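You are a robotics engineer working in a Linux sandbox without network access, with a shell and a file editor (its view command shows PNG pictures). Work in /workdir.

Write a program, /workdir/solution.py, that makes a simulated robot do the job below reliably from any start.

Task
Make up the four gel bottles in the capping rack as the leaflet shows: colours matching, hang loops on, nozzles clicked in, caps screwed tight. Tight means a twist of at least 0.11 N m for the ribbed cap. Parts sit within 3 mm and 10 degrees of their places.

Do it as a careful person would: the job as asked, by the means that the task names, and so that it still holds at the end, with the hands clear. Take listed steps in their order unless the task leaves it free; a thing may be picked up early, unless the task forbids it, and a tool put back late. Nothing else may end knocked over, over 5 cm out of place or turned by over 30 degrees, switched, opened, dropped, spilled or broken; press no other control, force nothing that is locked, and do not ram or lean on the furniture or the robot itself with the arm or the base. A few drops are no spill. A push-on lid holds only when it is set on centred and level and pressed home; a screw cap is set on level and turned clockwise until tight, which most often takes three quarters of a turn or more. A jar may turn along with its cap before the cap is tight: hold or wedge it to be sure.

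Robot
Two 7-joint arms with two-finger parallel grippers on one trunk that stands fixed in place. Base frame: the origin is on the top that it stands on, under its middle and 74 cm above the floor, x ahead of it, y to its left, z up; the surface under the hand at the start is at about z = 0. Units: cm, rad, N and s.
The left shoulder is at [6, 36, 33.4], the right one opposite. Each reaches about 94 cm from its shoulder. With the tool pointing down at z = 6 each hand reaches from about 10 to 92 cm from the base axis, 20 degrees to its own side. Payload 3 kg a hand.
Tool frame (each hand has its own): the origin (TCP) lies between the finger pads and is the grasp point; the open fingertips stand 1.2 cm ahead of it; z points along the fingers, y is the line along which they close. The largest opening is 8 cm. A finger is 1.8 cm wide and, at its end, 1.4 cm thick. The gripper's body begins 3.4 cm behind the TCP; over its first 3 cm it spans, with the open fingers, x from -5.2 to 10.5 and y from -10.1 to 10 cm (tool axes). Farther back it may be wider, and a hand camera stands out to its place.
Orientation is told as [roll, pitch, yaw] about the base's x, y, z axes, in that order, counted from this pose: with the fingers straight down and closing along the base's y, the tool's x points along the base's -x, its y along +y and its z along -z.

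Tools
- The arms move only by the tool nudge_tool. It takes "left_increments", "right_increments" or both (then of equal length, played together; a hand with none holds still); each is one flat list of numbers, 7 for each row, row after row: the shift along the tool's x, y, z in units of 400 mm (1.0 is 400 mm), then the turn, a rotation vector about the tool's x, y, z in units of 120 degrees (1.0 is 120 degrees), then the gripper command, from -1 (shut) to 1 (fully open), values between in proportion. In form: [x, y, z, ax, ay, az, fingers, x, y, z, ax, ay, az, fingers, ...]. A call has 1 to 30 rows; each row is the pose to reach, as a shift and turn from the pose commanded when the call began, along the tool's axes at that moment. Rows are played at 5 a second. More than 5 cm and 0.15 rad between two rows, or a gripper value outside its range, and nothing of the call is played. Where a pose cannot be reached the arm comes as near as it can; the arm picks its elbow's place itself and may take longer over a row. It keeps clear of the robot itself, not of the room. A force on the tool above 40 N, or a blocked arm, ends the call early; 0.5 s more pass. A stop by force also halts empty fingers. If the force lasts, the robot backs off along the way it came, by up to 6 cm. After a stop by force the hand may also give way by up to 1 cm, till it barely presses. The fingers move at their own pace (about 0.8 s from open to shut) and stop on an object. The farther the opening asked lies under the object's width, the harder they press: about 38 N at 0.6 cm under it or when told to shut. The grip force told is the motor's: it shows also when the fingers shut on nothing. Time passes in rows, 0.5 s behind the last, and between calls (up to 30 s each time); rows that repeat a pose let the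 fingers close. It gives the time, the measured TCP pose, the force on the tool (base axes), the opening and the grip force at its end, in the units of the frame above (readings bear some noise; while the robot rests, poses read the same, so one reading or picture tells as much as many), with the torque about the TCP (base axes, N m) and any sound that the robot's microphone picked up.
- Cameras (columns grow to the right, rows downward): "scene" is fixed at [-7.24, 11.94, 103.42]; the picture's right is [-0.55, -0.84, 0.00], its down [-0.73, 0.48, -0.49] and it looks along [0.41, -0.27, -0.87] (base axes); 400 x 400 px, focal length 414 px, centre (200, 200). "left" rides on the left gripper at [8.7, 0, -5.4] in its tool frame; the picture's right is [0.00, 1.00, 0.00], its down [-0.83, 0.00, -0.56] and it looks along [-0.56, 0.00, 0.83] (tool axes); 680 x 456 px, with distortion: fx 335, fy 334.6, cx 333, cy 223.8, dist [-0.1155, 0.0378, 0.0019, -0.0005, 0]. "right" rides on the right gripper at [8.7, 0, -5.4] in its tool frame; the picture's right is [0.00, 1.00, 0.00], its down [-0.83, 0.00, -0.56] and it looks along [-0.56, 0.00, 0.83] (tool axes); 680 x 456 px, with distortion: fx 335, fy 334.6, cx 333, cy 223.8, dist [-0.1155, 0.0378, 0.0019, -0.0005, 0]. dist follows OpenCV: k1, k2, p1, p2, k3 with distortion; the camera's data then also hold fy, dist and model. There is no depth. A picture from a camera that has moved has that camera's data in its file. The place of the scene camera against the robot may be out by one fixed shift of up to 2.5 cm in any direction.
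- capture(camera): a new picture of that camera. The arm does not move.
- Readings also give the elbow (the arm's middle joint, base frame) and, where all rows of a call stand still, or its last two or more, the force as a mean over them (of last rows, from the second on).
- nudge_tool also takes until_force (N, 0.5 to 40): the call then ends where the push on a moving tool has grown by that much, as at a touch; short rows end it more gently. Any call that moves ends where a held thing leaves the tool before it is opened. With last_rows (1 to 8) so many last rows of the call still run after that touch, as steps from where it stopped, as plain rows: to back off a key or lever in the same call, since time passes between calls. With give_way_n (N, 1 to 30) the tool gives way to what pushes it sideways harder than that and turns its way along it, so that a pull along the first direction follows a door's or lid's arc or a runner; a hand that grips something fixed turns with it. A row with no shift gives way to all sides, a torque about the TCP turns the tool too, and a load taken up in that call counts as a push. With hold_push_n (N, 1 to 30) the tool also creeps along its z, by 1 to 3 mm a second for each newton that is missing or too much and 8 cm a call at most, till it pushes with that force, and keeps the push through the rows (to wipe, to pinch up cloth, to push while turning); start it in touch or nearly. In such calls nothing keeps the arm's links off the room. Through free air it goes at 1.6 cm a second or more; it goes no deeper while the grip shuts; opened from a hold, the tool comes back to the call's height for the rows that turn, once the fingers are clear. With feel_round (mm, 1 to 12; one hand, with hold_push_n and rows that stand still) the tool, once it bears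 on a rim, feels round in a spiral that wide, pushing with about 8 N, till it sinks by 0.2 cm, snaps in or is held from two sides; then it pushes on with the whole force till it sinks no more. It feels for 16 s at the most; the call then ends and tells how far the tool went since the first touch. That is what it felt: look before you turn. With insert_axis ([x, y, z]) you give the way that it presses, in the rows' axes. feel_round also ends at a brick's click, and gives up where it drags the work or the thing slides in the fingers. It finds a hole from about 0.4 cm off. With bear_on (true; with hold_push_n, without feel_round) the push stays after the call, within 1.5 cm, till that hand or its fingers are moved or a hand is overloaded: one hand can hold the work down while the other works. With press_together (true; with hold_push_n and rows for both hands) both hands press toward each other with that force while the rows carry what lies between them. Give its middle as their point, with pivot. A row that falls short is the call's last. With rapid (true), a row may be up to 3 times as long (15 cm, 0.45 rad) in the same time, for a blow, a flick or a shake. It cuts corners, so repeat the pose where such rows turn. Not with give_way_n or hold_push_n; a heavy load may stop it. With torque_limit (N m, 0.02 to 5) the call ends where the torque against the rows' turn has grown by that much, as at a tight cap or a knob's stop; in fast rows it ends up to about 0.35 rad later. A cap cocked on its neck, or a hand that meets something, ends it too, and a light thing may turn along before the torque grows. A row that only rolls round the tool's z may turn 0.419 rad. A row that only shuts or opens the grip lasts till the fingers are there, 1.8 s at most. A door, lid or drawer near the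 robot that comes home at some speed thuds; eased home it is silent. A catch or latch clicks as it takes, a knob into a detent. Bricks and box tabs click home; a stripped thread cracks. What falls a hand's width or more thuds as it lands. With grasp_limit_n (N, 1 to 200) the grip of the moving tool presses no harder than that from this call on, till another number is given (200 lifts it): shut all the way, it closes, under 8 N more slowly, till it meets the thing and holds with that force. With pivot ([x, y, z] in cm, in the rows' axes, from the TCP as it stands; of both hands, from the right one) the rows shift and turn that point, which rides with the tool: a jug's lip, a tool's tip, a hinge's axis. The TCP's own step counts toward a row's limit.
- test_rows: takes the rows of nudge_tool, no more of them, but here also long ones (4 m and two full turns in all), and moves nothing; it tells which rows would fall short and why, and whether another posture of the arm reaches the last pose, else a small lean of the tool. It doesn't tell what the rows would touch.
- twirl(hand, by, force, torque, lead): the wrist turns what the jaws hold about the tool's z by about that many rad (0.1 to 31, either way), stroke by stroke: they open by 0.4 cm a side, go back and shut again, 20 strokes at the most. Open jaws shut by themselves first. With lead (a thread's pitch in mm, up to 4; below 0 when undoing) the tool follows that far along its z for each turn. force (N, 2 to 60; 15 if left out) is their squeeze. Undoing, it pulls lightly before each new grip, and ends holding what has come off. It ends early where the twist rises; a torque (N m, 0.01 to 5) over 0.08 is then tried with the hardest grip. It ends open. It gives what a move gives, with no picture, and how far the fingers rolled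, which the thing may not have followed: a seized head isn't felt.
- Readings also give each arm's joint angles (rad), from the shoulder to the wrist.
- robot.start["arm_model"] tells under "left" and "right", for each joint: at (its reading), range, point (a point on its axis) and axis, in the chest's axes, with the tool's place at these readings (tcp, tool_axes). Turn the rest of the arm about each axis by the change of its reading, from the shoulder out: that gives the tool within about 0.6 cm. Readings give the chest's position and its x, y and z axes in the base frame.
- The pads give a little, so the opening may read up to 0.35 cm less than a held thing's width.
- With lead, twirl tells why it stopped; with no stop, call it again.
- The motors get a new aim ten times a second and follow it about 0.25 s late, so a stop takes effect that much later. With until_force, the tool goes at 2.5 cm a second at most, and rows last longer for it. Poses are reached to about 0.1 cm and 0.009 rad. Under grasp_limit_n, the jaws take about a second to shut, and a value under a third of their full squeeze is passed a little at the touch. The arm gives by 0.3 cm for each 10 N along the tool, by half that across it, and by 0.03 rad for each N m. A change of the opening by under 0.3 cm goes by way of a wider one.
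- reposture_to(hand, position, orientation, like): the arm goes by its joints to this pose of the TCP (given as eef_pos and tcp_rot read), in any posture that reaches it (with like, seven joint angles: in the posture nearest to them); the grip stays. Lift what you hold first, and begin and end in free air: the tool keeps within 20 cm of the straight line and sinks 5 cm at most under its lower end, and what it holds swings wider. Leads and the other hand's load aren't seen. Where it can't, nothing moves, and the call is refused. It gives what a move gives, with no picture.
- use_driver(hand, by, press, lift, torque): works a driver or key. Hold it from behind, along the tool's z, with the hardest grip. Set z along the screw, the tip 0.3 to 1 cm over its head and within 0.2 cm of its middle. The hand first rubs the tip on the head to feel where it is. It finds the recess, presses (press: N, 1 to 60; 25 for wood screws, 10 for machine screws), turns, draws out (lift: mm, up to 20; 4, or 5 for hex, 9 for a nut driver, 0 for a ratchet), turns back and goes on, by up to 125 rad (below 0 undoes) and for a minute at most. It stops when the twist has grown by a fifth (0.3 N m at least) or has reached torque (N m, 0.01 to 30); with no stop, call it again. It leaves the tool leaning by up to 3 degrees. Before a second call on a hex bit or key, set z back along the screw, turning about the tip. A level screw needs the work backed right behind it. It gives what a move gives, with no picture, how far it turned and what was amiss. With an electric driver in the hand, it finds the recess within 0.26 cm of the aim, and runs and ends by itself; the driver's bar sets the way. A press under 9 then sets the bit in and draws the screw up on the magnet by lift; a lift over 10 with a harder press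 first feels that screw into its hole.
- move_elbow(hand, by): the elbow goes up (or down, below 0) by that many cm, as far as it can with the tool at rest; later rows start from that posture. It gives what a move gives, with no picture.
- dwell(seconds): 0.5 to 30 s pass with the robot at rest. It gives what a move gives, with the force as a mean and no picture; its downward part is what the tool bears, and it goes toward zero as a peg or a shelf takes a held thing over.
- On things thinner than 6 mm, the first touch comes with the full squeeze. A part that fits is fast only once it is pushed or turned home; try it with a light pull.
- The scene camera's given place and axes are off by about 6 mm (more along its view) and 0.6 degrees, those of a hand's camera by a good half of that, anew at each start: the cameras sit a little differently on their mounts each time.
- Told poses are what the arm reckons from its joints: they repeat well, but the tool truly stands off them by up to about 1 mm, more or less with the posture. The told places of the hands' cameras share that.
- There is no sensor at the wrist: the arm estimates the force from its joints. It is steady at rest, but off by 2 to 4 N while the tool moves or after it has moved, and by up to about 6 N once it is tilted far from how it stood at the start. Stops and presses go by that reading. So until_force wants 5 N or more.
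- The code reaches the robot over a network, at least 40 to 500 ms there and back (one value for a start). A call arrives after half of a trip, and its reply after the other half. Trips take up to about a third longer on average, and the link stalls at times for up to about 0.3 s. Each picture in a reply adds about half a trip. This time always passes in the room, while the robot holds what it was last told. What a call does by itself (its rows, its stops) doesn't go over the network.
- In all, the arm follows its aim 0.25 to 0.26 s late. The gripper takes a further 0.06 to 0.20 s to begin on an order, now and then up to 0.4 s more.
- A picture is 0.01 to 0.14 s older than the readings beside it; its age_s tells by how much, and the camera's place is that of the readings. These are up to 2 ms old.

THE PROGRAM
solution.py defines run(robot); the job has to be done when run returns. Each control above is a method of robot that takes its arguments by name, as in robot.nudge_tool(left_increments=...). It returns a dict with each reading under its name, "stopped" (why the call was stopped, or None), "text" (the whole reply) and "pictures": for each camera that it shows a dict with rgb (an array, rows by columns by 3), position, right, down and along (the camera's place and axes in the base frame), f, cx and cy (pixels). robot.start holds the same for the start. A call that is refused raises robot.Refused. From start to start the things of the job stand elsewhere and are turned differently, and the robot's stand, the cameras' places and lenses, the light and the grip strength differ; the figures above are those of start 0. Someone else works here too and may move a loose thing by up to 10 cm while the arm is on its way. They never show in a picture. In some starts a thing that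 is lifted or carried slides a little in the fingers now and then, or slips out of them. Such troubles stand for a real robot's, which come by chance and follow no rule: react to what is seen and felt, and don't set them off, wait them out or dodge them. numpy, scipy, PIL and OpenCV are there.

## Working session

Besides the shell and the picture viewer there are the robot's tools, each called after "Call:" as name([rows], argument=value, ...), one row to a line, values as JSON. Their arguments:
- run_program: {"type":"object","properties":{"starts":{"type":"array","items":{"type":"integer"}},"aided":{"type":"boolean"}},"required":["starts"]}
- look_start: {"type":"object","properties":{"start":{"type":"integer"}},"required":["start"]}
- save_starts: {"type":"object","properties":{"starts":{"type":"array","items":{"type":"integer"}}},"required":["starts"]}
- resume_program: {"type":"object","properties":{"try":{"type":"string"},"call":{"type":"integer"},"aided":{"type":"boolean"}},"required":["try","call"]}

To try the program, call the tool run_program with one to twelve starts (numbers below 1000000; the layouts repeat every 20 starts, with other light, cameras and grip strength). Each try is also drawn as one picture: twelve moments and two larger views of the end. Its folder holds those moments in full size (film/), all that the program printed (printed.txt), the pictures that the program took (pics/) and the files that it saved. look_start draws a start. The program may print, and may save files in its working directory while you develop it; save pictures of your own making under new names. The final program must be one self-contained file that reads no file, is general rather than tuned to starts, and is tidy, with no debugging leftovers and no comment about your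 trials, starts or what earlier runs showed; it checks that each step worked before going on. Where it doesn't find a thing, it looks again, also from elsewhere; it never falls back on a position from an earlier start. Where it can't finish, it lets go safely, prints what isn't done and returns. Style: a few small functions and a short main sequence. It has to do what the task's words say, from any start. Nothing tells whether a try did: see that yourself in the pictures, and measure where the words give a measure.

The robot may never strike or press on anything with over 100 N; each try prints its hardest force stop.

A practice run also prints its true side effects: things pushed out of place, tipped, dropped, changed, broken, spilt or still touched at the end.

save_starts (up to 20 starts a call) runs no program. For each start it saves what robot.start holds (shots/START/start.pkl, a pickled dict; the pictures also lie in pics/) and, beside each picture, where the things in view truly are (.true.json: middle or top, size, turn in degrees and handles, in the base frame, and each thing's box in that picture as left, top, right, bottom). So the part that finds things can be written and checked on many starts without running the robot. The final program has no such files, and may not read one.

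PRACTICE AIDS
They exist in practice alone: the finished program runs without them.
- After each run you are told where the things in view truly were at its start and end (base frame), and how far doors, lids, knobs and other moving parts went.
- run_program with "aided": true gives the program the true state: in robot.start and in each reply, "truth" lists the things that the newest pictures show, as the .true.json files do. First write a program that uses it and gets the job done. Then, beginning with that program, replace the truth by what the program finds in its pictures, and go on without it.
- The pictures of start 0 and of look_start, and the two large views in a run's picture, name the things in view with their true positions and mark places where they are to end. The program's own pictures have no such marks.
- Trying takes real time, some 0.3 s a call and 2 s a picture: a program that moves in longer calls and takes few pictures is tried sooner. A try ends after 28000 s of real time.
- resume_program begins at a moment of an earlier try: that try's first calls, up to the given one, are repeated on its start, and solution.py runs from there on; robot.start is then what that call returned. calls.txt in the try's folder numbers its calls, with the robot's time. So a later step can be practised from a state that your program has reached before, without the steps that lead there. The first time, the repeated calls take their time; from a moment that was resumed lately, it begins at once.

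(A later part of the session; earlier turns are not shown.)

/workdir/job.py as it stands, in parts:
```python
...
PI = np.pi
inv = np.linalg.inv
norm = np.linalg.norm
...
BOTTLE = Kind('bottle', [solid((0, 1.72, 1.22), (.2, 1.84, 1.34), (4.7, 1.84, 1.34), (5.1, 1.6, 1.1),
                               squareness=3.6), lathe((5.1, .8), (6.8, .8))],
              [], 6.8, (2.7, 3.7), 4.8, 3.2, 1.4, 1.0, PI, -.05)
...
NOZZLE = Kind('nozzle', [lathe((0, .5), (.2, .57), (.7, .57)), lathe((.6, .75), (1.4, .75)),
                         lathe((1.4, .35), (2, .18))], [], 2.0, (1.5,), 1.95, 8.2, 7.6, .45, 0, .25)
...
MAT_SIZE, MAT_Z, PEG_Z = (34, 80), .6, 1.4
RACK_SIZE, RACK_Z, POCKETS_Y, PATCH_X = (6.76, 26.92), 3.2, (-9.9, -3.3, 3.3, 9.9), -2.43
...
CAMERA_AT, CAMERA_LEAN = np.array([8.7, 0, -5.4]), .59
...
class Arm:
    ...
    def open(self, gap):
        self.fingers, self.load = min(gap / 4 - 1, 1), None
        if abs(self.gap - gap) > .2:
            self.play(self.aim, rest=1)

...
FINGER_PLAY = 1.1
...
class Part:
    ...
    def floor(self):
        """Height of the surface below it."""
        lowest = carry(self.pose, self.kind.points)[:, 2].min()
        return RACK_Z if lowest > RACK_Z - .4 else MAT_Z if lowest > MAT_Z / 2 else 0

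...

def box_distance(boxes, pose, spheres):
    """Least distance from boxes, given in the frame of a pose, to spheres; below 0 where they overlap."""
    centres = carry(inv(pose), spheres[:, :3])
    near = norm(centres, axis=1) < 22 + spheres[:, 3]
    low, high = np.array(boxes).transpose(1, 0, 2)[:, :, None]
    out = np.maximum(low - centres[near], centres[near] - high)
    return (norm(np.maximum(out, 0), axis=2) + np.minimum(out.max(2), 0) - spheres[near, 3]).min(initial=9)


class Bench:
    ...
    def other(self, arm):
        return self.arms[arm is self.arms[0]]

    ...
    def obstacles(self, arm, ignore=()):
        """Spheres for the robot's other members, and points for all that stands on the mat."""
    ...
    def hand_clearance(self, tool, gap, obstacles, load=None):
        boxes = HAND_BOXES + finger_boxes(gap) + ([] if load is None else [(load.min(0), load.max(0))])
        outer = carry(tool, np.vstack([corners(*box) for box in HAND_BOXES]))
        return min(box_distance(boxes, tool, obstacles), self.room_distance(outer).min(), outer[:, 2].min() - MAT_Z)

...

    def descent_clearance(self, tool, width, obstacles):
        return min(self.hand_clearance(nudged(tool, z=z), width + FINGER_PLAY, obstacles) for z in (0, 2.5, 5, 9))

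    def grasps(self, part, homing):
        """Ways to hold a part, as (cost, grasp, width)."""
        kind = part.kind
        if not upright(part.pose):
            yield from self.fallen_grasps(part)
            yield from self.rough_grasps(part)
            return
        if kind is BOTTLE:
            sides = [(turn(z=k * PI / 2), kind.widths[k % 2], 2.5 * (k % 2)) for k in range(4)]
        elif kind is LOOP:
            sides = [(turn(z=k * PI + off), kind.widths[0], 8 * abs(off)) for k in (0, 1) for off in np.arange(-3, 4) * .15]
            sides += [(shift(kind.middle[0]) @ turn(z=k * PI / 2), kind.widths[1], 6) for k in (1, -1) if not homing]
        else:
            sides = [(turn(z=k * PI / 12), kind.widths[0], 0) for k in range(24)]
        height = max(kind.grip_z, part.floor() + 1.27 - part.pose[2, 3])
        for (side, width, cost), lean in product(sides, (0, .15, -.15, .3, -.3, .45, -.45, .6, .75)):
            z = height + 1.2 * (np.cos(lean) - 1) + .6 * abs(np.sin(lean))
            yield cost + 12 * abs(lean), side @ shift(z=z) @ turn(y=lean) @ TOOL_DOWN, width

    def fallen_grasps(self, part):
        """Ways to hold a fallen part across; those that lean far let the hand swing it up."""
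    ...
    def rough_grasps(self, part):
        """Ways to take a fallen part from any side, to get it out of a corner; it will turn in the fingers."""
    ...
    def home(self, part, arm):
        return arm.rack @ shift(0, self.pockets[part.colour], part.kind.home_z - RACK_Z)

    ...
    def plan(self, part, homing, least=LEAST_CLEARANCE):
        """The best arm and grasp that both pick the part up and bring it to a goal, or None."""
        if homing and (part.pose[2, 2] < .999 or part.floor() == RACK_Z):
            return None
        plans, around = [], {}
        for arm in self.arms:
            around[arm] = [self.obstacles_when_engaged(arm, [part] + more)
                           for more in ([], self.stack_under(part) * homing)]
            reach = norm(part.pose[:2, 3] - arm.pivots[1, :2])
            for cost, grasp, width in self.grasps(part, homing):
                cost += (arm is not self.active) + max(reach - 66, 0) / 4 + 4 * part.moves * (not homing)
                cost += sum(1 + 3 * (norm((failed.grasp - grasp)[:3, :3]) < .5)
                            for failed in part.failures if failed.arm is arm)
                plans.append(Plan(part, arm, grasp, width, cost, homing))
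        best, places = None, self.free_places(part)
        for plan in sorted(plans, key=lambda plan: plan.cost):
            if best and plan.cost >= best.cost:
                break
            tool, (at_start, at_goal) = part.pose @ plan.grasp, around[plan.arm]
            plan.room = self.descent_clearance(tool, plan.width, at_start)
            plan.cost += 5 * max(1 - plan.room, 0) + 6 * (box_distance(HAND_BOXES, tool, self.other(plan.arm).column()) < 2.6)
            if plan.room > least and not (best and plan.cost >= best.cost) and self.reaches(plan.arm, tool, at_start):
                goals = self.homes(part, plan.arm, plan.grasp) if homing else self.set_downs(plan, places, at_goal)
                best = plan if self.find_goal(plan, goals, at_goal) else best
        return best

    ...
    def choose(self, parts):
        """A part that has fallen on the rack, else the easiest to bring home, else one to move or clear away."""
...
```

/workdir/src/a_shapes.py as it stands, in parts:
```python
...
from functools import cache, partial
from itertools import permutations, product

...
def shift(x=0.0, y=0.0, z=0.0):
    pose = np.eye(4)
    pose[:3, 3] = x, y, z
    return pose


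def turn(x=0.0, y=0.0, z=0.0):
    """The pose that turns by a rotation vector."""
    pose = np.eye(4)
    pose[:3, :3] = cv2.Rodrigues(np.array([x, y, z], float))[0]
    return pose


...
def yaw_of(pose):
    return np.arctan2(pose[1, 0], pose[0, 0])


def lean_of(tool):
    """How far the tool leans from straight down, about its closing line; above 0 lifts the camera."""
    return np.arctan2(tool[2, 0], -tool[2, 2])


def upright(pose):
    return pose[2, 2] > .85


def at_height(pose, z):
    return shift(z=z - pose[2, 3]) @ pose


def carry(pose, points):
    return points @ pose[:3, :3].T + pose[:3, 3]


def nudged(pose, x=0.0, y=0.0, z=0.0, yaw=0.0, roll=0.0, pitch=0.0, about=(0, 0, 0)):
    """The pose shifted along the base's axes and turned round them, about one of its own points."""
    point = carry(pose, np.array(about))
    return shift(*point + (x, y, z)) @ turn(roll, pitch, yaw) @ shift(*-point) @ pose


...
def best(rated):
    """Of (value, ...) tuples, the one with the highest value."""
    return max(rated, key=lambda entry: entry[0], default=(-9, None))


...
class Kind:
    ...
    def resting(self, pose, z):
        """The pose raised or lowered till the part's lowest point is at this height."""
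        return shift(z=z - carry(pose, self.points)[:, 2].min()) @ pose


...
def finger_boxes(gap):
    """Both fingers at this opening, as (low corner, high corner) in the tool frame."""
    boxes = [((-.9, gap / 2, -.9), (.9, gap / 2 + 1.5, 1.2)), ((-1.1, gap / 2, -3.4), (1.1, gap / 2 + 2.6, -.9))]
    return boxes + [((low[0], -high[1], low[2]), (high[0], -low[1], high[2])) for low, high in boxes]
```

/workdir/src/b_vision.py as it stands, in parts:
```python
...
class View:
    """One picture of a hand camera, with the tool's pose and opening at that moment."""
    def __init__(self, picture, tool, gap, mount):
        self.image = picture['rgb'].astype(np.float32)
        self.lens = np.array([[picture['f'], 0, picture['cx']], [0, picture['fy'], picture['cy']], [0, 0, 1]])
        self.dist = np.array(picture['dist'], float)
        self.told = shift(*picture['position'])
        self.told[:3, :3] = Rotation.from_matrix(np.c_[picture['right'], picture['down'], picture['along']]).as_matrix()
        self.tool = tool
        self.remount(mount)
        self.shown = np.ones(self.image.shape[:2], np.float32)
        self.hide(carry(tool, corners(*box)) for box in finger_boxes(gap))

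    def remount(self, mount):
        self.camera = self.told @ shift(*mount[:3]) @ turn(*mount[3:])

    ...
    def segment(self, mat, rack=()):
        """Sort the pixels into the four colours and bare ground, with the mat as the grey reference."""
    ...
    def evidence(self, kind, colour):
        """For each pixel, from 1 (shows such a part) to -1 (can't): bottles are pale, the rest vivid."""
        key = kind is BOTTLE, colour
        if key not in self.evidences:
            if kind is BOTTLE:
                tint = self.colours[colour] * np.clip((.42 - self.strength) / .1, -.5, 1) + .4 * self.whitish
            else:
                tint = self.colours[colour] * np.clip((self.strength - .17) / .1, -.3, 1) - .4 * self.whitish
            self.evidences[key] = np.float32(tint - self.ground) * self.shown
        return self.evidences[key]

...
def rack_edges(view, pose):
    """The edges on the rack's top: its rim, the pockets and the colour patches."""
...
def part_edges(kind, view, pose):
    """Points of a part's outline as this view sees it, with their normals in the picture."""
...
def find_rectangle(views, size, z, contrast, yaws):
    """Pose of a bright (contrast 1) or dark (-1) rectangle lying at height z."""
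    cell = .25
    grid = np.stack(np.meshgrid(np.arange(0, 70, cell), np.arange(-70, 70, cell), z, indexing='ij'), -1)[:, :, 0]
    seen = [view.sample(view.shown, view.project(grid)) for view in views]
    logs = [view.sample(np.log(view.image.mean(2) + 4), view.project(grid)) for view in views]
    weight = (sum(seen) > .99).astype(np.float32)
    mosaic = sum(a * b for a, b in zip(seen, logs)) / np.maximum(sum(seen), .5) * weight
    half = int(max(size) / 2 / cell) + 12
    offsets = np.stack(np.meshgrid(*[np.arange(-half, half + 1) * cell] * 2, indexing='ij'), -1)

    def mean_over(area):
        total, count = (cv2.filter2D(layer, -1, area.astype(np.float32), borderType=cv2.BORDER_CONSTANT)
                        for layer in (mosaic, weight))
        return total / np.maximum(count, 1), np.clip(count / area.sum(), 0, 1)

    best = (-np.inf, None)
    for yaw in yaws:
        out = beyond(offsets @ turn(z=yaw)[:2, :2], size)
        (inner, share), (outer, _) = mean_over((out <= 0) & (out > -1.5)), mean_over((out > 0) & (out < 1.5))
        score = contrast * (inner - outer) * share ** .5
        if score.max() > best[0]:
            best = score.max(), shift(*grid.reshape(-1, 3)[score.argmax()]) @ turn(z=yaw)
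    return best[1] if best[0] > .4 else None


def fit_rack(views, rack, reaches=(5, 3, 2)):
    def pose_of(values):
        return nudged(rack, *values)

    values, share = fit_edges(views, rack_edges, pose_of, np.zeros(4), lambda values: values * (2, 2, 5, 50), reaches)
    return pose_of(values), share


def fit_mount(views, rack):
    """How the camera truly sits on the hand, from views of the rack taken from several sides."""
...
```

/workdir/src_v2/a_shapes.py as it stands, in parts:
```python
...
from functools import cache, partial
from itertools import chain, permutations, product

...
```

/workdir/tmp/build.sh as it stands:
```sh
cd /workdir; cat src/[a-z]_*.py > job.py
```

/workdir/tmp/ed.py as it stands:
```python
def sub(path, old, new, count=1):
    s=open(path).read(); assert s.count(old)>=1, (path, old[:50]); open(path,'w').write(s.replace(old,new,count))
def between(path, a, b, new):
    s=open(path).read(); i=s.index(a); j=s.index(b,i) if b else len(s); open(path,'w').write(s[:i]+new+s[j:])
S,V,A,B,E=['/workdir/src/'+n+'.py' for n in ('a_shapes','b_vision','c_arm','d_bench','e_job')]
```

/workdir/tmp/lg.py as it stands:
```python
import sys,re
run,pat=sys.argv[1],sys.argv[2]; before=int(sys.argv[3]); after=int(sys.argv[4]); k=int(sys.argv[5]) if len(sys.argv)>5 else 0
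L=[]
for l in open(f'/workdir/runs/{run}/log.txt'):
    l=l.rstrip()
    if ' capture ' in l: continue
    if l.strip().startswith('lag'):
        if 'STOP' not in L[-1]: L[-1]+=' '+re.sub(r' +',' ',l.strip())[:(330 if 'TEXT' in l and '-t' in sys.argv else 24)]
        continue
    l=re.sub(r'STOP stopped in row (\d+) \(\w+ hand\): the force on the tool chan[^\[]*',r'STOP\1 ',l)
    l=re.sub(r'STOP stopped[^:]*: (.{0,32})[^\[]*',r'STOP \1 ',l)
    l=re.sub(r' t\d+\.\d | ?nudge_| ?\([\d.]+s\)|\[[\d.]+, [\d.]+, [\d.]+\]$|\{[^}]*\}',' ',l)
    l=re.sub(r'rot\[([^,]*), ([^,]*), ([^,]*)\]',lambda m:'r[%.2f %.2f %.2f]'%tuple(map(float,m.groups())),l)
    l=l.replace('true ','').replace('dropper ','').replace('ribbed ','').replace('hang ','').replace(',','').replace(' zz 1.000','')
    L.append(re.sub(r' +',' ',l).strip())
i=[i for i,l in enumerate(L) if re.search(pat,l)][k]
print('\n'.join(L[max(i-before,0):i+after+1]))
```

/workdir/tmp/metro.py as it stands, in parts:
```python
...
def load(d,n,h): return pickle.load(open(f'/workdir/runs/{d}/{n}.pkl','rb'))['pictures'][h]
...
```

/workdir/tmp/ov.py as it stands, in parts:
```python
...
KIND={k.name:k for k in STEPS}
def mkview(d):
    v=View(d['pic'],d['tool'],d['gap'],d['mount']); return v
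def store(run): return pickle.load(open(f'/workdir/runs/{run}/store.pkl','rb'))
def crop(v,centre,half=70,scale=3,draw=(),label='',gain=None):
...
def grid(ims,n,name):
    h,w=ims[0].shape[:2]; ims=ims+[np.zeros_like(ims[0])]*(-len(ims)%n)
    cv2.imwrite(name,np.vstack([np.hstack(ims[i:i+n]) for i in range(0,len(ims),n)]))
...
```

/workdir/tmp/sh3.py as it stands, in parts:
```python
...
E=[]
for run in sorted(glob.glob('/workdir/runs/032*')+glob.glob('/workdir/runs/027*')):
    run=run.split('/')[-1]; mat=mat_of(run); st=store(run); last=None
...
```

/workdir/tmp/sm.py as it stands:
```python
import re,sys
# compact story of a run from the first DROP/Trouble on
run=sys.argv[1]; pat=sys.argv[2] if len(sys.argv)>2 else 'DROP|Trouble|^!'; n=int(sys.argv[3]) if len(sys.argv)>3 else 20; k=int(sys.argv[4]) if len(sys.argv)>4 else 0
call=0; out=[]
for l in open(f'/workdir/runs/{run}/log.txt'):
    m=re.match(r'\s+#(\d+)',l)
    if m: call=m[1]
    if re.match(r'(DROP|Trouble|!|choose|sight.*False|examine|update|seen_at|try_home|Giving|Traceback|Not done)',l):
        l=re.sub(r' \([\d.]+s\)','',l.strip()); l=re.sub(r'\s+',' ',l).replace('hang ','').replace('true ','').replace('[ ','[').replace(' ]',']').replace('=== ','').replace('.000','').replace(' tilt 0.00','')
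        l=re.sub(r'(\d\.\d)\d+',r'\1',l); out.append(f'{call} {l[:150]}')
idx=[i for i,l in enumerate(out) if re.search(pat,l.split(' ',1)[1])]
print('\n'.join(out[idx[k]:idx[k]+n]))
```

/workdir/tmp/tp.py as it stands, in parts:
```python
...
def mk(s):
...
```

Call:
run_program(starts=[45,46,47], aided=true)

```text
start 45: the program ran to its end; ended at 879 s after 468 calls; force stops 1, the hardest at 40 N; side effects: none; picture: runs/033_start45/film.png
truly, at the start (base frame, cm): open mint bottle middle [46.8, 0.4, 4.0], turned -75.0 degrees; hang loop middle [30.7, -34.1, 1.6], turned 0.0 degrees; open lemon bottle middle [19.1, 15.1, 4.0], turned -121.0 degrees; hang loop middle [37.2, -34.1, 1.6], turned 0.0 degrees; open rose bottle middle [40.2, 0.2, 4.0], turned -134.0 degrees; hang loop middle [36.2, -27.1, 1.6], turned 0.0 degrees; open lavender bottle middle [32.3, 25.5, 4.0], turned 140.0 degrees; hang loop middle [29.7, -27.1, 1.6], turned 0.0 degrees; dropper nozzle middle [21.5, 6.7, 1.6], turned 120.0 degrees; ribbed cap middle [23.2, -1.3, 2.1], turned -9.0 degrees; dropper nozzle middle [48.8, -26.1, 1.6], turned -148.0 degrees; ribbed cap middle [36.9, 10.8, 2.1], turned 40.0 degrees; dropper nozzle middle [22.6, 22.5, 1.6], turned -176.0 degrees; ribbed cap middle [46.5, -15.2, 2.1], turned 131.0 degrees; ribbed cap middle [49.7, 12.9, 2.1], turned -68.0 degrees; bottling leaflet middle [63.9, -6.6, 13.3], turned -90.0 degrees
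truly, at the end (base frame, cm): open mint bottle middle [30.5, 3.4, 4.8], turned -90.0 degrees; hang loop middle [31.2, 3.4, 6.8], turned 3.0 degrees; open lemon bottle middle [30.5, -3.4, 4.8], turned -90.0 degrees; hang loop middle [31.2, -3.3, 6.8], turned 1.0 degrees; open rose bottle middle [30.4, -9.8, 4.8], turned 90.0 degrees; hang loop middle [31.2, -9.8, 6.8], turned 6.0 degrees; open lavender bottle middle [30.4, -16.5, 4.8], turned 87.0 degrees; hang loop middle [31.1, -16.5, 6.8], turned 5.0 degrees; dropper nozzle middle [30.5, 3.4, 8.6], turned -60.0 degrees; ribbed cap middle [23.2, -1.3, 2.1], turned -9.0 degrees; dropper nozzle middle [34.9, -6.1, 1.6], turned 12.0 degrees; ribbed cap middle [36.9, 10.8, 2.1], turned 40.0 degrees; dropper nozzle middle [30.4, -9.8, 8.6], turned 5.0 degrees; ribbed cap middle [46.5, -15.2, 2.1], turned 131.0 degrees; dropper nozzle middle [30.4, -16.5, 8.6], turned -120.0 degrees; ribbed cap middle [49.7, 12.9, 2.1], turned -68.0 degrees
Trouble with the pink nozzle: stopped in row 5 (right hand): the held thing left the tool; the commanded pose is now the measured one
Trouble with the yellow nozzle: stopped (right hand): the held thing left the tool; the commanded pose is now the measured one
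Trouble with the yellow nozzle: the fingers did not get down to the yellow nozzle
Trouble with the yellow nozzle: the fingers did not get down to the yellow nozzle
Trouble with the yellow nozzle: the fingers did not get down to the yellow nozzle
Trouble with the yellow nozzle: the fingers did not get down to the yellow nozzle
Trouble with the yellow nozzle: stopped in row 3 (right hand): the force on the tool passed its limit at 40 N (the readings are from after the stop); the commanded pose is now the measured one
Trouble with the yellow nozzle: the fingers did not get down to the yellow nozzle
Trouble with the yellow nozzle: the fingers did not get down to the yellow nozzle
Trouble with the yellow nozzle: the fingers did not get down to the yellow nozzle
Trouble with the yellow nozzle: the fingers did not get down to the yellow nozzle
Giving up: not every nozzle is in its place
Not done: yellow nozzle, green cap, yellow cap, pink cap, purple cap

start 46: the program ran to its end; ended at 858 s after 362 calls; force stops 0; side effects: none; picture: runs/033_start46/film.png
truly, at the start (base frame, cm): open mint bottle middle [20.6, 14.8, 4.0], turned -151.0 degrees; hang loop middle [30.7, -24.1, 1.6], turned 0.0 degrees; open lemon bottle middle [23.5, 20.6, 4.0], turned -79.0 degrees; hang loop middle [37.2, -24.1, 1.6], turned 0.0 degrees; open rose bottle middle [40.4, 27.9, 4.0], turned -165.0 degrees; hang loop middle [36.2, -17.1, 1.6], turned 0.0 degrees; open lavender bottle middle [27.7, 38.9, 4.0], turned -108.0 degrees; hang loop middle [29.7, -17.1, 1.6], turned 0.0 degrees; dropper nozzle middle [39.2, -27.4, 1.6], turned -163.0 degrees; ribbed cap middle [23.7, -28.5, 2.1], turned -119.0 degrees; dropper nozzle middle [46.4, 21.7, 1.6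], turned -67.0 degrees; ribbed cap middle [23.4, -10.5, 2.1], turned -149.0 degrees; dropper nozzle middle [35.9, 19.7, 1.6], turned 121.0 degrees; ribbed cap middle [51.2, 6.4, 2.1], turned -27.0 degrees; dropper nozzle middle [51.8, -4.1, 1.6], turned 44.0 degrees; ribbed cap middle [48.9, -8.5, 2.1], turned 45.0 degrees
truly, at the end (base frame, cm): open mint bottle middle [30.4, 13.3, 4.8], turned -95.0 degrees; hang loop middle [31.2, 13.2, 6.8], turned -4.0 degrees; open lemon bottle middle [30.4, 6.7, 4.8], turned -94.0 degrees; hang loop middle [31.1, 6.7, 6.8], turned -3.0 degrees; open rose bottle middle [30.4, 0.1, 4.8], turned -93.0 degrees; hang loop middle [31.2, 0.1, 6.8], turned 0.0 degrees; open lavender bottle middle [30.4, -6.5, 4.8], turned -96.0 degrees; hang loop middle [31.2, -6.5, 6.8], turned -3.0 degrees; ribbed cap middle [30.4, 13.3, 8.4], turned -135.0 degrees; ribbed cap middle [30.4, 6.7, 8.4], turned 18.0 degrees; ribbed cap middle [30.4, 0.1, 8.4], turned 144.0 degrees; ribbed cap middle [30.4, -6.5, 8.4], turned -148.0 degrees
Not done: nothing

start 47: the program ran to its end; ended at 927 s after 410 calls; force stops 0; side effects: none; picture: runs/033_start47/film.png
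truly, at the start (base frame, cm): open mint bottle middle [45.1, 4.0, 4.0], turned 110.0 degrees; hang loop middle [30.7, -24.1, 1.6], turned 0.0 degrees; open lemon bottle middle [34.4, 40.1, 4.0], turned -27.0 degrees; hang loop middle [37.2, -24.1, 1.6], turned 0.0 degrees; open rose bottle middle [19.3, 8.6, 4.0], turned 139.0 degrees; hang loop middle [36.2, -17.1, 1.6], turned 0.0 degrees; open lavender bottle middle [21.7, 22.2, 4.0], turned -139.0 degrees; hang loop middle [29.7, -17.1, 1.6], turned 0.0 degrees; dropper nozzle middle [37.4, 7.6, 1.6], turned -79.0 degrees; ribbed cap middle [50.9, 4.0, 2.1], turned 64.0 degrees; dropper nozzle middle [28.5, 31.7, 1.6], turned 156.0 degrees; ribbed cap middle [50.0, -5.8, 2.1], turned 131.0 degrees; dropper nozzle middle [45.1, 9.1, 1.6], turned -127.0 degrees; ribbed cap middle [33.8, -33.6, 2.1], turned -142.0 degrees; dropper nozzle middle [20.5, 16.1, 1.6], turned 130.0 degrees; ribbed cap middle [43.5, 16.0, 2.1], turned -60.0 degrees
truly, at the end (base frame, cm): open mint bottle middle [30.4, 13.3, 4.8], turned 86.0 degrees; hang loop middle [31.1, 13.3, 6.8], turned -3.0 degrees; open lemon bottle middle [30.4, 6.7, 4.8], turned -92.0 degrees; hang loop middle [31.2, 6.7, 6.8], turned 2.0 degrees; open rose bottle middle [30.4, 0.1, 4.8], turned 86.0 degrees; hang loop middle [31.1, 0.0, 6.8], turned -5.0 degrees; open lavender bottle middle [30.4, -6.5, 4.8], turned 86.0 degrees; hang loop middle [31.2, -6.5, 6.8], turned 0.0 degrees; ribbed cap middle [30.4, 13.3, 8.4], turned -135.0 degrees; ribbed cap middle [30.4, 6.7, 8.4], turned -60.0 degrees; ribbed cap middle [30.4, 0.1, 8.4], turned 22.0 degrees; ribbed cap middle [30.4, -6.5, 8.4], turned 59.0 degrees
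Trouble with the pink bottle: stopped (right hand): the held thing left the tool; the commanded pose is now the measured one
Not done: nothing
```

```bash
cd /workdir; python3 tmp/sm.py 033_start45 'Trouble.*yellow' 32; python3 tmp/lg.py 033_start45 "did not get down" 7 0 0;  python3 tmp/lg.py 033_start45 "did not get down" 4 0 1; python3 tmp/lg.py 033_start45 "Trouble.*40 N" 5 0 0
```

```text
262 Trouble with the yellow nozzle: stopped (right hand): the held thing left the tool; the commanded pose is now the measured one
265 update: yellow nozzle [35.1 -6.3 0.6] yaw 0.0 zz 1 | [34.9, -6.1, 1.6] yaw 12.0 tilt 0
276 examine: yellow nozzle [34.9 -6.0 0.6] yaw 0.0 zz 1 axis [0. 0. 1.] | [34.9, -6.1, 1.6] yaw 12.0 tilt 0
276 choose: purple nozzle left cost 3.6 lean 17 homing True
292 try_home: purple nozzle True short -0.1 at [30.5 -16.5 7.6] yaw 180.0 zz 1 | [30.5, -16.6, 8.6] yaw -120.0 tilt 0
295 seen_at_home: purple nozzle True | [30.4, -16.5, 8.6] yaw -120.0 tilt 1
295 choose: yellow nozzle left cost 7.1 lean 17 homing True
301 Trouble with the yellow nozzle: the fingers did not get down to the yellow nozzle
313 examine: yellow nozzle [34.9 -6.0 0.6] yaw 0.0 zz 1 axis [0. 0. 1.] | [34.9, -6.1, 1.6] yaw 12.0 tilt 0
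313 choose: yellow nozzle left cost 8.1 lean -17 homing True
319 Trouble with the yellow nozzle: the fingers did not get down to the yellow nozzle
331 examine: yellow nozzle [34.9 -5.9 0.7] yaw -35.9 zz 0.9 axis [0.0 -0.0 1.] | [34.9, -6.1, 1.6] yaw 12.0 tilt 0
331 choose: yellow nozzle right cost 11.0 lean 17 homing False
339 Trouble with the yellow nozzle: the fingers did not get down to the yellow nozzle
351 examine: yellow nozzle [34.9 -6.0 0.6] yaw 10.2 zz 0.9 axis [0.0 -0.0 1.] | [34.9, -6.1, 1.6] yaw 12.0 tilt 0
351 choose: yellow nozzle right cost 13.9 lean 37 homing False
359 Trouble with the yellow nozzle: the fingers did not get down to the yellow nozzle
371 examine: yellow nozzle [34.9 -6.0 0.6] yaw 0.0 zz 1 axis [0. 0. 1.] | [34.9, -6.1, 1.6] yaw 12.0 tilt 0
371 choose: yellow nozzle right cost 11.0 lean -17 homing True
379 Trouble with the yellow nozzle: stopped in row 3 (right hand): the force on the tool passed its limit at 40 N (the readings are from after the stop); 
392 examine: yellow nozzle [34.9 -6.0 0.6] yaw 0.0 zz 1 axis [0. 0. 1.] | [34.9, -6.1, 1.6] yaw 12.0 tilt 0
392 choose: yellow nozzle left cost 12.0 lean 17 homing True
398 Trouble with the yellow nozzle: the fingers did not get down to the yellow nozzle
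410 examine: yellow nozzle [34.9 -5.9 0.7] yaw 37.8 zz 0.9 axis [0.0 -0.1 0.9] | [34.9, -6.1, 1.6] yaw 12.0 tilt 0
410 choose: yellow nozzle left cost 11.9 lean -17 homing False
416 Trouble with the yellow nozzle: the fingers did not get down to the yellow nozzle
428 examine: yellow nozzle [34.9 -5.9 0.7] yaw 26.4 zz 0.9 axis [0.0 -0.0 1.] | [34.9, -6.1, 1.6] yaw 12.0 tilt 0
428 choose: yellow nozzle left cost 13.1 lean 27 homing False
434 Trouble with the yellow nozzle: the fingers did not get down to the yellow nozzle
446 examine: yellow nozzle [34.9 -5.9 0.7] yaw 29.0 zz 0.9 axis [-0.0 -0.0 1.] | [34.9, -6.1, 1.6] yaw 12.0 tilt 0
446 choose: yellow nozzle right cost 12.3 lean 16 homing False
454 Trouble with the yellow nozzle: the fingers did not get down to the yellow nozzle
choose : === yellow nozzle left cost 7.1 lean 17 homing True tilt 0.00
#296 repost l [41.6 -5.99 12.47] r[0.00 0.30 0.00] F[-0.3 -1.2 0.1] gap 2.55
refine : nozzle [34.98 -6.11 0.6 ] yaw 0.0 share 0.76 | [34.9 -6.1 1.6] yaw 12.0 tilt 0
#298 l [34.99 -6.12 12.02] r[-0.00 0.30 0.00] F[-0.2 -0.6 -0.5] gap 2.55 lag [ 0.01 -0.01 0.02]
#299 l [34.96 -6.13 4.9] r[0.00 0.30 0.00] F[0.8 0.0 -0.7] gap 2.55 lag [-0.02 -0.02 -0. ]
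sight : yellow nozzle True
#301 l [35.0 -6.13 4.13] r[0.00 0.30 0.00] F[1.5 -1.1 0.4] gap 2.55 STOP4
Trouble with the yellow nozzle: the fingers did not get down to the yellow nozzle
#316 l [34.94 -6.09 11.94] r[0.00 -0.30 -3.14] F[-0.4 -1.1 -1.1] gap 2.55 lag [-0.01 0.04 -0.06]
#317 l [34.96 -6.08 4.93] r[0.00 -0.30 -3.14] F[1.5 0.7 0.0] gap 2.55 lag [0.01 0.05 0.03]
sight : yellow nozzle True
#319 l [34.94 -6.09 4.16] r[0.00 -0.30 -3.14] F[1.0 -0.7 0.5] gap 2.55 STOP4
Trouble with the yellow nozzle: the fingers did not get down to the yellow nozzle
refine : nozzle [34.97 -6.16 0.6 ] yaw 0.0 share 0.78 | [34.9 -6.1 1.6] yaw 12.0 tilt 0
#376 r [34.97 -6.15 11.96] r[-0.00 -0.30 -3.14] F[-3.0 0.0 -0.1] gap 2.61 lag [ 0. 0.01 -0.04]
#377 r [35.02 -6.12 4.95] r[-0.00 -0.30 -3.14] F[-1.1 0.9 -1.2] gap 2.61 lag [0.05 0.04 0.05]
sight : yellow nozzle True
#379 r [35.02 -6.12 4.2] r[-0.00 -0.30 -3.14] F[-0.6 0.7 0.3] gap 2.61 STOP the force on the tool passed its
Trouble with the yellow nozzle: stopped in row 3 (right hand): the force on the tool passed its limit at 40 N (the readings are from after the stop); the commanded pose is now the measured one
```

```bash
cd /workdir; python3 - <<'E'
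import json,glob
for f in sorted(glob.glob('shots/1/pics/*scene*.true.json')):
    d=json.load(open(f)); 
    for t in (d if isinstance(d,list) else d.get('things',d)):
        if 'rack' in t['name'] or 'mat' in t['name']: print(t)
E
cd tmp; cat > e3.py <<'E'
from ov import *
run,n0=sys.argv[1],int(sys.argv[2]); ims=[]
for name,n,d in store(run):
    if name=='examine' and n==n0:
        k=KIND[d['kind']]; views=[mkview(v).segment(d['mat']) for v in d['views']]; pose=d['pose']
        rack=nudged(d['mat'],-5.5,0,2.6)
        edge=np.array([(x,y,z) for y in np.arange(-5,5,.3) for x,z in ((3.38,0),(3.38,-2.6),(3.7,-2.6))])
        for v in views: ims.append(crop(v,carry(pose,k.middle),90,2,[(carry(pose,part_edges(k,v,pose)[0])[::2],(0,0,255)),(carry(shift(30.45,-6.6,3.2),edge),(0,255,0))],'',1.3))
        grid(ims,len(views),'a.png')
E
python3 e3.py 033_start45 276
```

```text
(no output)
```

View /workdir/tmp/a.png

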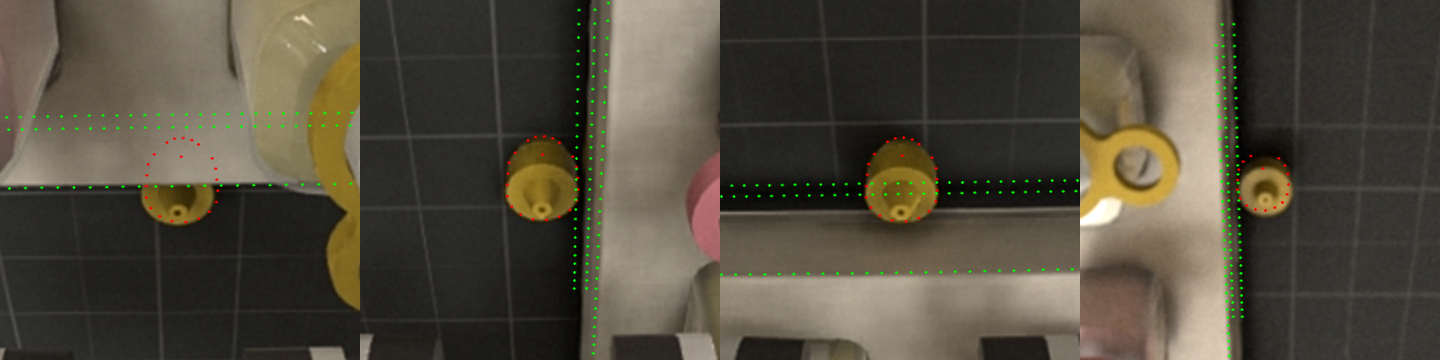

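```bash
cd /workdir/tmp; cat > ed2.py <<'EOF'
from ed import *
between(B,"    def descent_clearance(","    def grasps(",'''    def descent_clearance(self, tool, width, obstacles):
        """Clearance of the open hand all along its way straight down to this pose."""
        near = obstacles[norm(obstacles[:, :2] - tool[:2, 3], axis=1) < 5]
        swept = np.vstack([near - (0, 0, z, 0) for z in np.arange(0, 7, .4)])
        return min(box_distance(finger_boxes(width + FINGER_PLAY), tool, swept),
                   *(self.hand_clearance(nudged(tool, z=z), width + FINGER_PLAY, obstacles) for z in (0, 2.5, 5, 9)))

''')
between(B,"    def grasps(self, part, homing):","        if kind is BOTTLE:\n            sides",'''    def grasps(self, part, homing):
        """Ways to hold a part, as (cost, grasp, width); one that is only moved may be held off centre."""
        ways = self.upright_grasps(part, homing) if upright(part.pose) else \\
            chain(self.fallen_grasps(part), self.rough_grasps(part))
        for (cost, grasp, width), off in product(ways, [0] if homing else (0, .4, -.4, .75, -.75)):
            tool = part.pose @ grasp
            yield cost + 10 * abs(off), inv(part.pose) @ nudged(tool, *off * np.cross(tool[:3, 1], (0, 0, 1))) , width

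    def upright_grasps(self, part, homing):
        kind = part.kind
''')
sub(B,"(0, 0, 1))) , width","(0, 0, 1))), width")
sub(S,"import permutations, product","import chain, permutations, product")
sub(B,"if homing and (part.pose[2, 2] < .999 or part.floor() == RACK_Z):","if homing and (part.pose[2, 2] < .999 or part.floor() == RACK_Z or len(part.failures) > 2 + 2 * part.moves):")
sub(B,'''                cost += sum(1 + 3 * (norm((failed.grasp - grasp)[:3, :3]) < .5)
                            for failed in part.failures if failed.arm is arm)''','''                cost += sum((failed.arm is arm) + 3 * alike(failed.grasp, grasp) for failed in part.failures)''')
sub(B,'''def box_distance(''','''def alike(grasp, other):
    """Whether two grasps put the fingers in about the same places."""
    _, closing, pointing = abs(np.diag(grasp[:3, :3].T @ other[:3, :3]))
    return closing > .95 and pointing > .98 and norm((grasp - other)[:3, 3]) < .35


def box_distance(''')
EOF
python3 ed2.py; sh build.sh; cat > p2.py <<'E'
from tp import *
b=mk(5)
for p in b.parts[:8]: p.pose=b.home(p,b.arms[0])@turn(z=PI/2*(p.kind is BOTTLE)); p.done=True
p=b.parts[9]
for name,pose in [('up',shift(34.95,-6.1,.6)),('touch',shift(34.55,-3.3,.6)),('-x',shift(26.25,-3.3,.6))]+[(f'lying{y}',NOZZLE.resting(shift(x,-4,.6)@turn(z=y)@turn(y=PI/2),.6)) for x,y in ((33.85,0),(34.55,PI/2),(35.85,PI),(34.2,PI/4))]:
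    p.pose=pose; t=time.time()
    try:
        pl=b.choose([p]); T=p.pose@pl.grasp; print(name,pl.part,pl.arm.side,pl.homing,f'cost {pl.cost:.1f} room {pl.room:.2f} lean {lean_of(T):.2f}',T[:3,3],T[:3,2],round(time.time()-t,1))
    except Trouble as e: print(name,e,time.time()-t)
E
python3 p2.py; python3 tp.py 0 1 2 3 15
```

```text
up yellow nozzle left False cost 10.6 room 0.40 lean 0.30 [35.35       -6.1         2.67371591] [-0.29552021  0.         -0.95533649] 9.9
touch yellow nozzle left False cost 14.3 room 0.35 lean -0.30 [35.3        -3.3         2.67371591] [-2.95520207e-01  3.61907875e-17 -9.55336489e-01] 13.8
-x green cap left False cost 4.7 room 0.77 lean 0.30 [26.25       -3.3         3.17371591] [ 0.2854506   0.07648626 -0.95533649] 15.4
lying0 yellow nozzle left False cost 5.8 room 0.34 lean -0.42 [35.41 -4.    2.2 ] [-4.07760453e-01  4.99362534e-17 -9.13088940e-01] 0.5
lying1.5707963267948966 yellow nozzle left False cost 36.1 room 0.33 lean -0.30 [35.3 -3.   2.2] [-2.95520207e-01  3.61907875e-17 -9.55336489e-01] 3.1
lying3.141592653589793 yellow nozzle left False cost 32.8 room 0.28 lean -0.30 [35.25 -4.    2.2 ] [-2.95520207e-01  3.61907875e-17 -9.55336489e-01] 3.2
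lying0.7853981633974483 yellow nozzle left False cost 32.5 room 0.33 lean -0.30 [35.30710678 -3.4060303   2.2       ] [-2.95520207e-01  3.65281527e-17 -9.55336489e-01] 2.5
0 14.2 71 [16] RRRL' LLLL LLR'L LLL(5.6,-26d)L(6.8,17d) 
1 12.5 69 [15] RRRR LLLL RRRL LLLL(6.3,-26d) 
2 18.0 70 [14] LLRL(10.0,43d) LLLL(4.0,17d) LLRR' RRL'L 
3 13.2 71 [15] LRRR LLLL LLRR LL'LL 
15 21.4 70 [15] RRLL(4.3,9d) LLLL LRRL(8.2,34d) RRR'R'(4.8,-9d) 
```

```bash
cd /workdir; sh tmp/build.sh; python3 -c "import job; print('ok')"; grep -n "def alike\|def descent_clearance\|def upright_grasps\|def rough_grasps\|def match_at_home\|def find_rack" job.py; cat solution.py; ls runs | tail -3
```

```text
ok
478:def match_at_home(view, kind, colour, home):
762:def alike(grasp, other):
895:    def descent_clearance(self, tool, width, obstacles):
910:    def upright_grasps(self, part, homing):
936:    def rough_grasps(self, part):
1145:def find_rack(bench, views):
import sys; sys.path.insert(0,'/workdir')
import importlib, job, dev, devtrace
def run(robot):
    importlib.reload(job); importlib.reload(dev); importlib.reload(devtrace)
    dev.main(job, devtrace, robot)
033_start45
033_start46
033_start47
```

```bash
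cd /workdir; cp job.py solution.py; cp -r src src_v5
```

```text
(no output)
```

Call:
run_program(starts=[60,63])

```text
start 60: the program ran to its end; ended at 802 s after 362 calls; force stops 0; side effects: none; picture: runs/034_start60/film.png
truly, at the start (base frame, cm): open mint bottle middle [40.9, 8.4, 4.0], turned -59.0 degrees; hang loop middle [30.7, -34.1, 1.6], turned 0.0 degrees; hang loop middle [37.2, -34.1, 1.6], turned 0.0 degrees; open rose bottle middle [36.4, 30.1, 4.0], turned 171.0 degrees; hang loop middle [36.2, -27.1, 1.6], turned 0.0 degrees; open lavender bottle middle [38.3, 25.1, 4.0], turned 96.0 degrees; hang loop middle [29.7, -27.1, 1.6], turned 0.0 degrees; dropper nozzle middle [40.8, -12.0, 1.6], turned -146.0 degrees; ribbed cap middle [21.3, -29.1, 2.1], turned 99.0 degrees; dropper nozzle middle [46.1, 19.4, 1.6], turned -102.0 degrees; ribbed cap middle [44.8, 1.2, 2.1], turned -178.0 degrees; dropper nozzle middle [19.2, -17.3, 1.6], turned -85.0 degrees; ribbed cap middle [26.9, -40.0, 2.1], turned 45.0 degrees; dropper nozzle middle [45.8, 4.8, 1.6], turned 60.0 degrees; ribbed cap middle [47.2, -3.2, 2.1], turned 70.0 degrees; bottling leaflet middle [64.3, -14.1, 13.3], turned -90.0 degrees
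truly, at the end (base frame, cm): open mint bottle middle [30.4, 3.3, 4.8], turned -94.0 degrees; hang loop middle [31.1, 3.2, 6.8], turned -2.0 degrees; open lemon bottle middle [30.4, -3.2, 4.8], turned 88.0 degrees; hang loop middle [31.1, -3.3, 6.8], turned -1.0 degrees; open rose bottle middle [30.4, -9.9, 4.8], turned 85.0 degrees; hang loop middle [31.2, -10.0, 6.8], turned -5.0 degrees; open lavender bottle middle [30.4, -16.5, 4.8], turned 86.0 degrees; hang loop middle [31.2, -16.6, 6.8], turned -7.0 degrees; ribbed cap middle [30.4, 3.3, 8.4], turned -78.0 degrees; ribbed cap middle [30.4, -3.2, 8.4], turned -129.0 degrees; ribbed cap middle [30.4, -9.9, 8.4], turned -163.0 degrees; ribbed cap middle [30.4, -16.5, 8.4], turned -123.0 degrees
Not done: nothing

start 63: the program crashed; ended at 19 s after 14 calls; force stops 0; side effects: none; picture: runs/034_start63/film.png
truly, at the start (base frame, cm): open mint bottle middle [37.1, 28.3, 4.0], turned -122.0 degrees; hang loop middle [30.7, -24.1, 1.6], turned 0.0 degrees; open lemon bottle middle [48.3, 9.9, 4.0], turned 141.0 degrees; hang loop middle [37.2, -24.1, 1.6], turned 0.0 degrees; open rose bottle middle [48.4, 23.6, 4.0], turned -142.0 degrees; hang loop middle [36.2, -17.1, 1.6], turned 0.0 degrees; open lavender bottle middle [22.5, 24.0, 4.0], turned -48.0 degrees; hang loop middle [29.7, -17.1, 1.6], turned 0.0 degrees; dropper nozzle middle [45.4, 35.8, 1.6], turned 50.0 degrees; ribbed cap middle [43.6, -16.5, 2.1], turned -46.0 degrees; dropper nozzle middle [39.8, 32.9, 1.6], turned 154.0 degrees; ribbed cap middle [49.4, -25.9, 2.1], turned -80.0 degrees; dropper nozzle middle [36.6, 6.8, 1.6], turned -7.0 degrees; ribbed cap middle [32.8, -33.7, 2.1], turned 69.0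 degrees; dropper nozzle middle [19.6, 18.6, 1.6], turned 20.0 degrees; ribbed cap middle [20.7, -20.8, 2.1], turned -144.0 degrees
truly, at the end (base frame, cm): open mint bottle middle [37.1, 28.3, 4.0], turned -122.0 degrees; hang loop middle [30.7, -24.1, 1.6], turned 0.0 degrees; open lemon bottle middle [48.3, 9.9, 4.0], turned 141.0 degrees; open rose bottle middle [48.4, 23.6, 4.0], turned -142.0 degrees; hang loop middle [36.2, -17.1, 1.6], turned 0.0 degrees; open lavender bottle middle [22.5, 24.0, 4.0], turned -48.0 degrees; hang loop middle [29.7, -17.1, 1.6], turned 0.0 degrees; dropper nozzle middle [45.4, 35.8, 1.6], turned 50.0 degrees; dropper nozzle middle [39.8, 32.9, 1.6], turned 154.0 degrees; ribbed cap middle [49.4, -25.9, 2.1], turned -80.0 degrees; dropper nozzle middle [36.6, 6.8, 1.6], turned -7.0 degrees; dropper nozzle middle [19.6, 18.6, 1.6], turned 20.0 degrees; ribbed cap middle [20.7, -20.8, 2.1], turned -144.0 degrees; capping rack middle [30.4, 3.4, 1.9], turned -90.0 degrees; black work mat middle [35.9, 3.4, 1.0], turned -90.0 degrees; bottling leaflet middle [63.9, 3.4, 13.3], turned -90.0 degrees
Traceback (most recent call last):
  File "solution.py", line 1550, in run
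    get_bearings(bench)
    ~~~~~~~~~~~~^^^^^^^
  File "solution.py", line 1175, in get_bearings
    find_rack(bench, views)
    ~~~~~~~~~^^^^^^^^^^^^^^
  File "solution.py", line 1156, in find_rack
    bench.pockets = read_patches(bench, right.rack, views + close)
                    ~~~~~~~~~~~~^^^^^^^^^^^^^^^^^^^^^^^^^^^^^^^^^^
  File "solution.py", line 1133, in read_patches
    views = [view.without([]).segment(bench.mat) for view in views]
             ~~~~~~~~~~~~~~~~~~~~~~~~^^^^^^^^^^^
  File "solution.py", line 218, in segment
    on_mat = self.patch(mat, MAT_SIZE) & shown & ~on_rack
             ~~~~~~~~~~^^^^^^^^^^^^^^^
  File "solution.py", line 211, in patch
    return self.mask([self.project(carry(pose, np.c_[np.vstack([ring, -ring]) * size, np.zeros(160)]))]) > 0
                                   ~~~~~^^^^^^^^^^^^^^^^^^^^^^^^^^^^^^^^^^^^^^^^^^^^^^^^^^^^^^^^^^^^^
  File "solution.py", line 64, in carry
    return points @ pose[:3, :3].T + pose[:3, 3]
                    ~~~~^^^^^^^^
TypeError: 'NoneType' object is not subscriptable
```

```bash
cd /workdir; ls runs/034_start63/pics | head -20; cat runs/034_start63/calls.txt | head -8 | cut -c1-150; python3 - <<'E'
import cv2,glob,numpy as np
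fs=sorted(glob.glob('/workdir/runs/034_start63/pics/*right.png'))
ims=[cv2.resize(cv2.imread(f),(510,342)) for f in fs[1:4]]
cv2.imwrite('/workdir/tmp/a.png',np.hstack(ims)); print(fs[:4])
E
```

```text
000_left.json
000_left.png
000_right.json
000_right.png
000_scene.json
000_scene.png
005_right.json
005_right.png
007_right.json
007_right.png
009_right.json
009_right.png
012_right.json
012_right.png
014_right.json
014_right.png
017_right.json
017_right.png
1 1.9 s reposture_to
2 5.0 s reposture_to
3 6.6 s reposture_to
4 6.7 s capture
5 8.3 s reposture_to
6 8.5 s capture
7 11.0 s reposture_to
8 11.1 s capture
['/workdir/runs/034_start63/pics/000_right.png', '/workdir/runs/034_start63/pics/005_right.png', '/workdir/runs/034_start63/pics/007_right.png', '/workdir/runs/034_start63/pics/009_right.png']
```

View /workdir/tmp/a.png

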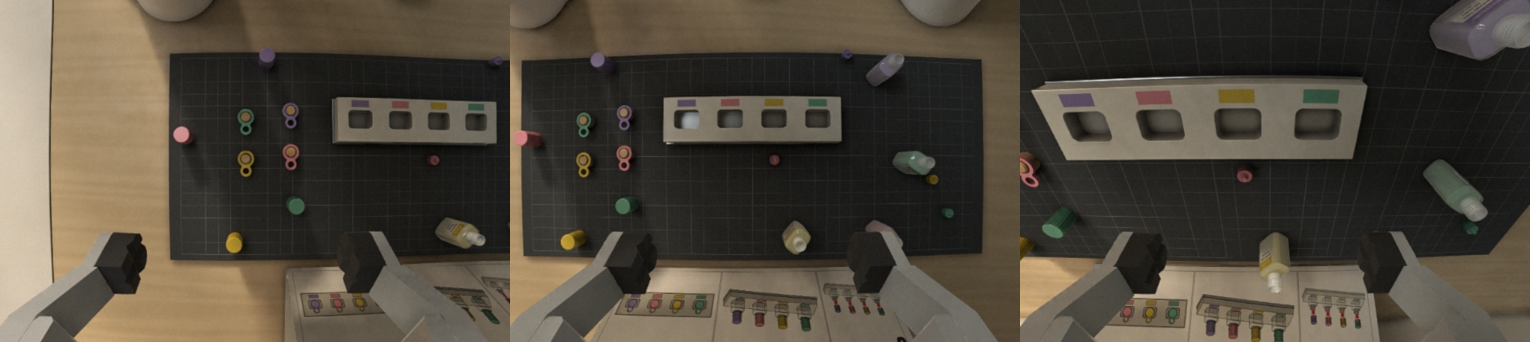

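```bash
cd /workdir/tmp; cat > m1.py <<'E'
from ov import *
import json,glob,job,inspect
src=inspect.getsource(job.find_rectangle).replace("return best[1] if best[0] > .4 else None","return best")
exec(src,job.__dict__)
def load(f):
    j=json.load(open(f[:-3]+'json')); j['rgb']=cv2.imread(f)[:,:,::-1]
    cam=shift(*j['position']); cam[:3,:3]=np.c_[j['right'],j['down'],j['along']]
    inT=shift(*CAMERA_AT); inT[:3,:3]=np.c_[(0,1,0),(-.83,0,-.56),(-.56,0,.83)]
    return View(j,cam@inv(inT),8,np.zeros(6))
vs=[load(f) for f in sorted(glob.glob('/workdir/runs/034_start63/pics/*right.png'))[1:]]
s,p=job.find_rectangle(vs[:2],MAT_SIZE,MAT_Z,-1,[0]); print(s,p[:3,3])
s,r=job.find_rectangle(vs[:2],RACK_SIZE,RACK_Z,1,np.arange(-.6,.61,.1)); print(s,r[:3,3],yaw_of(r))
r=at_height(fit_rack(vs[:2],r,(6,4,2))[0],RACK_Z); rack,mount,share=fit_mount(vs[2:],r); print(rack[:3,3],mount,share,len(vs))
for v in vs[:2]: v.remount(mount)
s,p=job.find_rectangle(vs[:2],MAT_SIZE,MAT_Z,-1,[0]); print(s,p is not None and p[:3,3])
S=[]
for run in sorted(glob.glob('/workdir/runs/032*')+glob.glob('/workdir/runs/027*')):
    vs=[mkview(d) for a,n,d in store(run.split('/')[-1]) if a=='view'][:2]
    S.append((job.find_rectangle(vs,MAT_SIZE,MAT_Z,-1,[0])[0],job.find_rectangle(vs,RACK_SIZE,RACK_Z,1,[0])[0]))
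print(np.array(S).T)
E
python3 m1.py
```

```text
0.6917679530038758 [35.5   2.75  0.6 ]
1.314140796661377 [29.75  2.75  3.2 ] 0.0
[29.69  3.95  3.2 ] [ 1.62  0.25  0.13 -0.   -0.03  0.06] 0.7680403 6
0.3939806457194496 [37.    2.25  0.6 ]
[[0.68 0.6  0.7  0.69 0.65 0.66 0.65 0.68 0.61 0.6  0.66 0.67 0.6  0.68 0.65 0.61 0.64 0.57 0.66 0.65]
 [1.2  1.32 1.21 1.19 1.3  1.28 1.36 1.28 1.24 1.32 1.23 1.31 1.25 1.27 1.27 1.25 1.29 1.24 1.33 1.21]]
```

```bash
cd /workdir/tmp; grep -h "fit_mount" ../runs/03[23]*/log.txt ../runs/027*/log.txt | sed -E 's/.*mount \[/[/; s/ +/ /g' | awk '{print}' | python3 -c "
import sys,re,numpy as np
R=np.array([[float(x) for x in re.findall(r'-?\d+\.\d*',l)] for l in sys.stdin]); np.set_printoptions(precision=2,suppress=True); print(len(R)); print(np.percentile(R,[0,5,50,95,100],axis=0)); print(R.std(0))"
cat >> m1.py <<'E'
vs=[load(f) for f in sorted(glob.glob('/workdir/runs/034_start63/pics/*right.png'))[1:]]
print('start',r[:3,3],yaw_of(r))
for st in (r,shift(30.4,3.4,3.2)):
    rack,mount,share=fit_mount(vs[2:],st); print(rack[:3,3],yaw_of(rack),mount[:3],np.degrees(mount[3:]),share)
    if st is r:
        ims=[crop(v,carry(rack,np.zeros(3)),230,1,[(carry(rack,rack_edges(v,rack)[0]),(0,0,255))],'',1.3) for v in vs[2:]]
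grid(ims,4,'a.png')
E
python3 m1.py | tail -3
```

```text
46
[[-0.47 -0.57 -0.95 -0.46 -0.29 -0.38  0.93]
 [-0.29 -0.49 -0.7  -0.35 -0.2  -0.31  0.95]
 [ 0.1   0.01  0.15  0.04  0.07  0.01  0.97]
 [ 0.34  0.37  0.65  0.29  0.36  0.41  0.99]
 [ 0.56  0.51  0.98  0.32  0.55  0.78  0.99]]
[0.22 0.24 0.41 0.2  0.19 0.24 0.01]
start [29.77  2.83  3.2 ] 0.0012763804799094834
[29.69  3.95  3.2 ] -0.0675327989266271 [1.62 0.25 0.13] [-0.17 -1.79  3.34] 0.7680403
[30.38  3.43  3.2 ] 3.3085472837726424e-05 [0.28 0.45 0.28] [-0.18  0.4   0.15] 0.9848812
```

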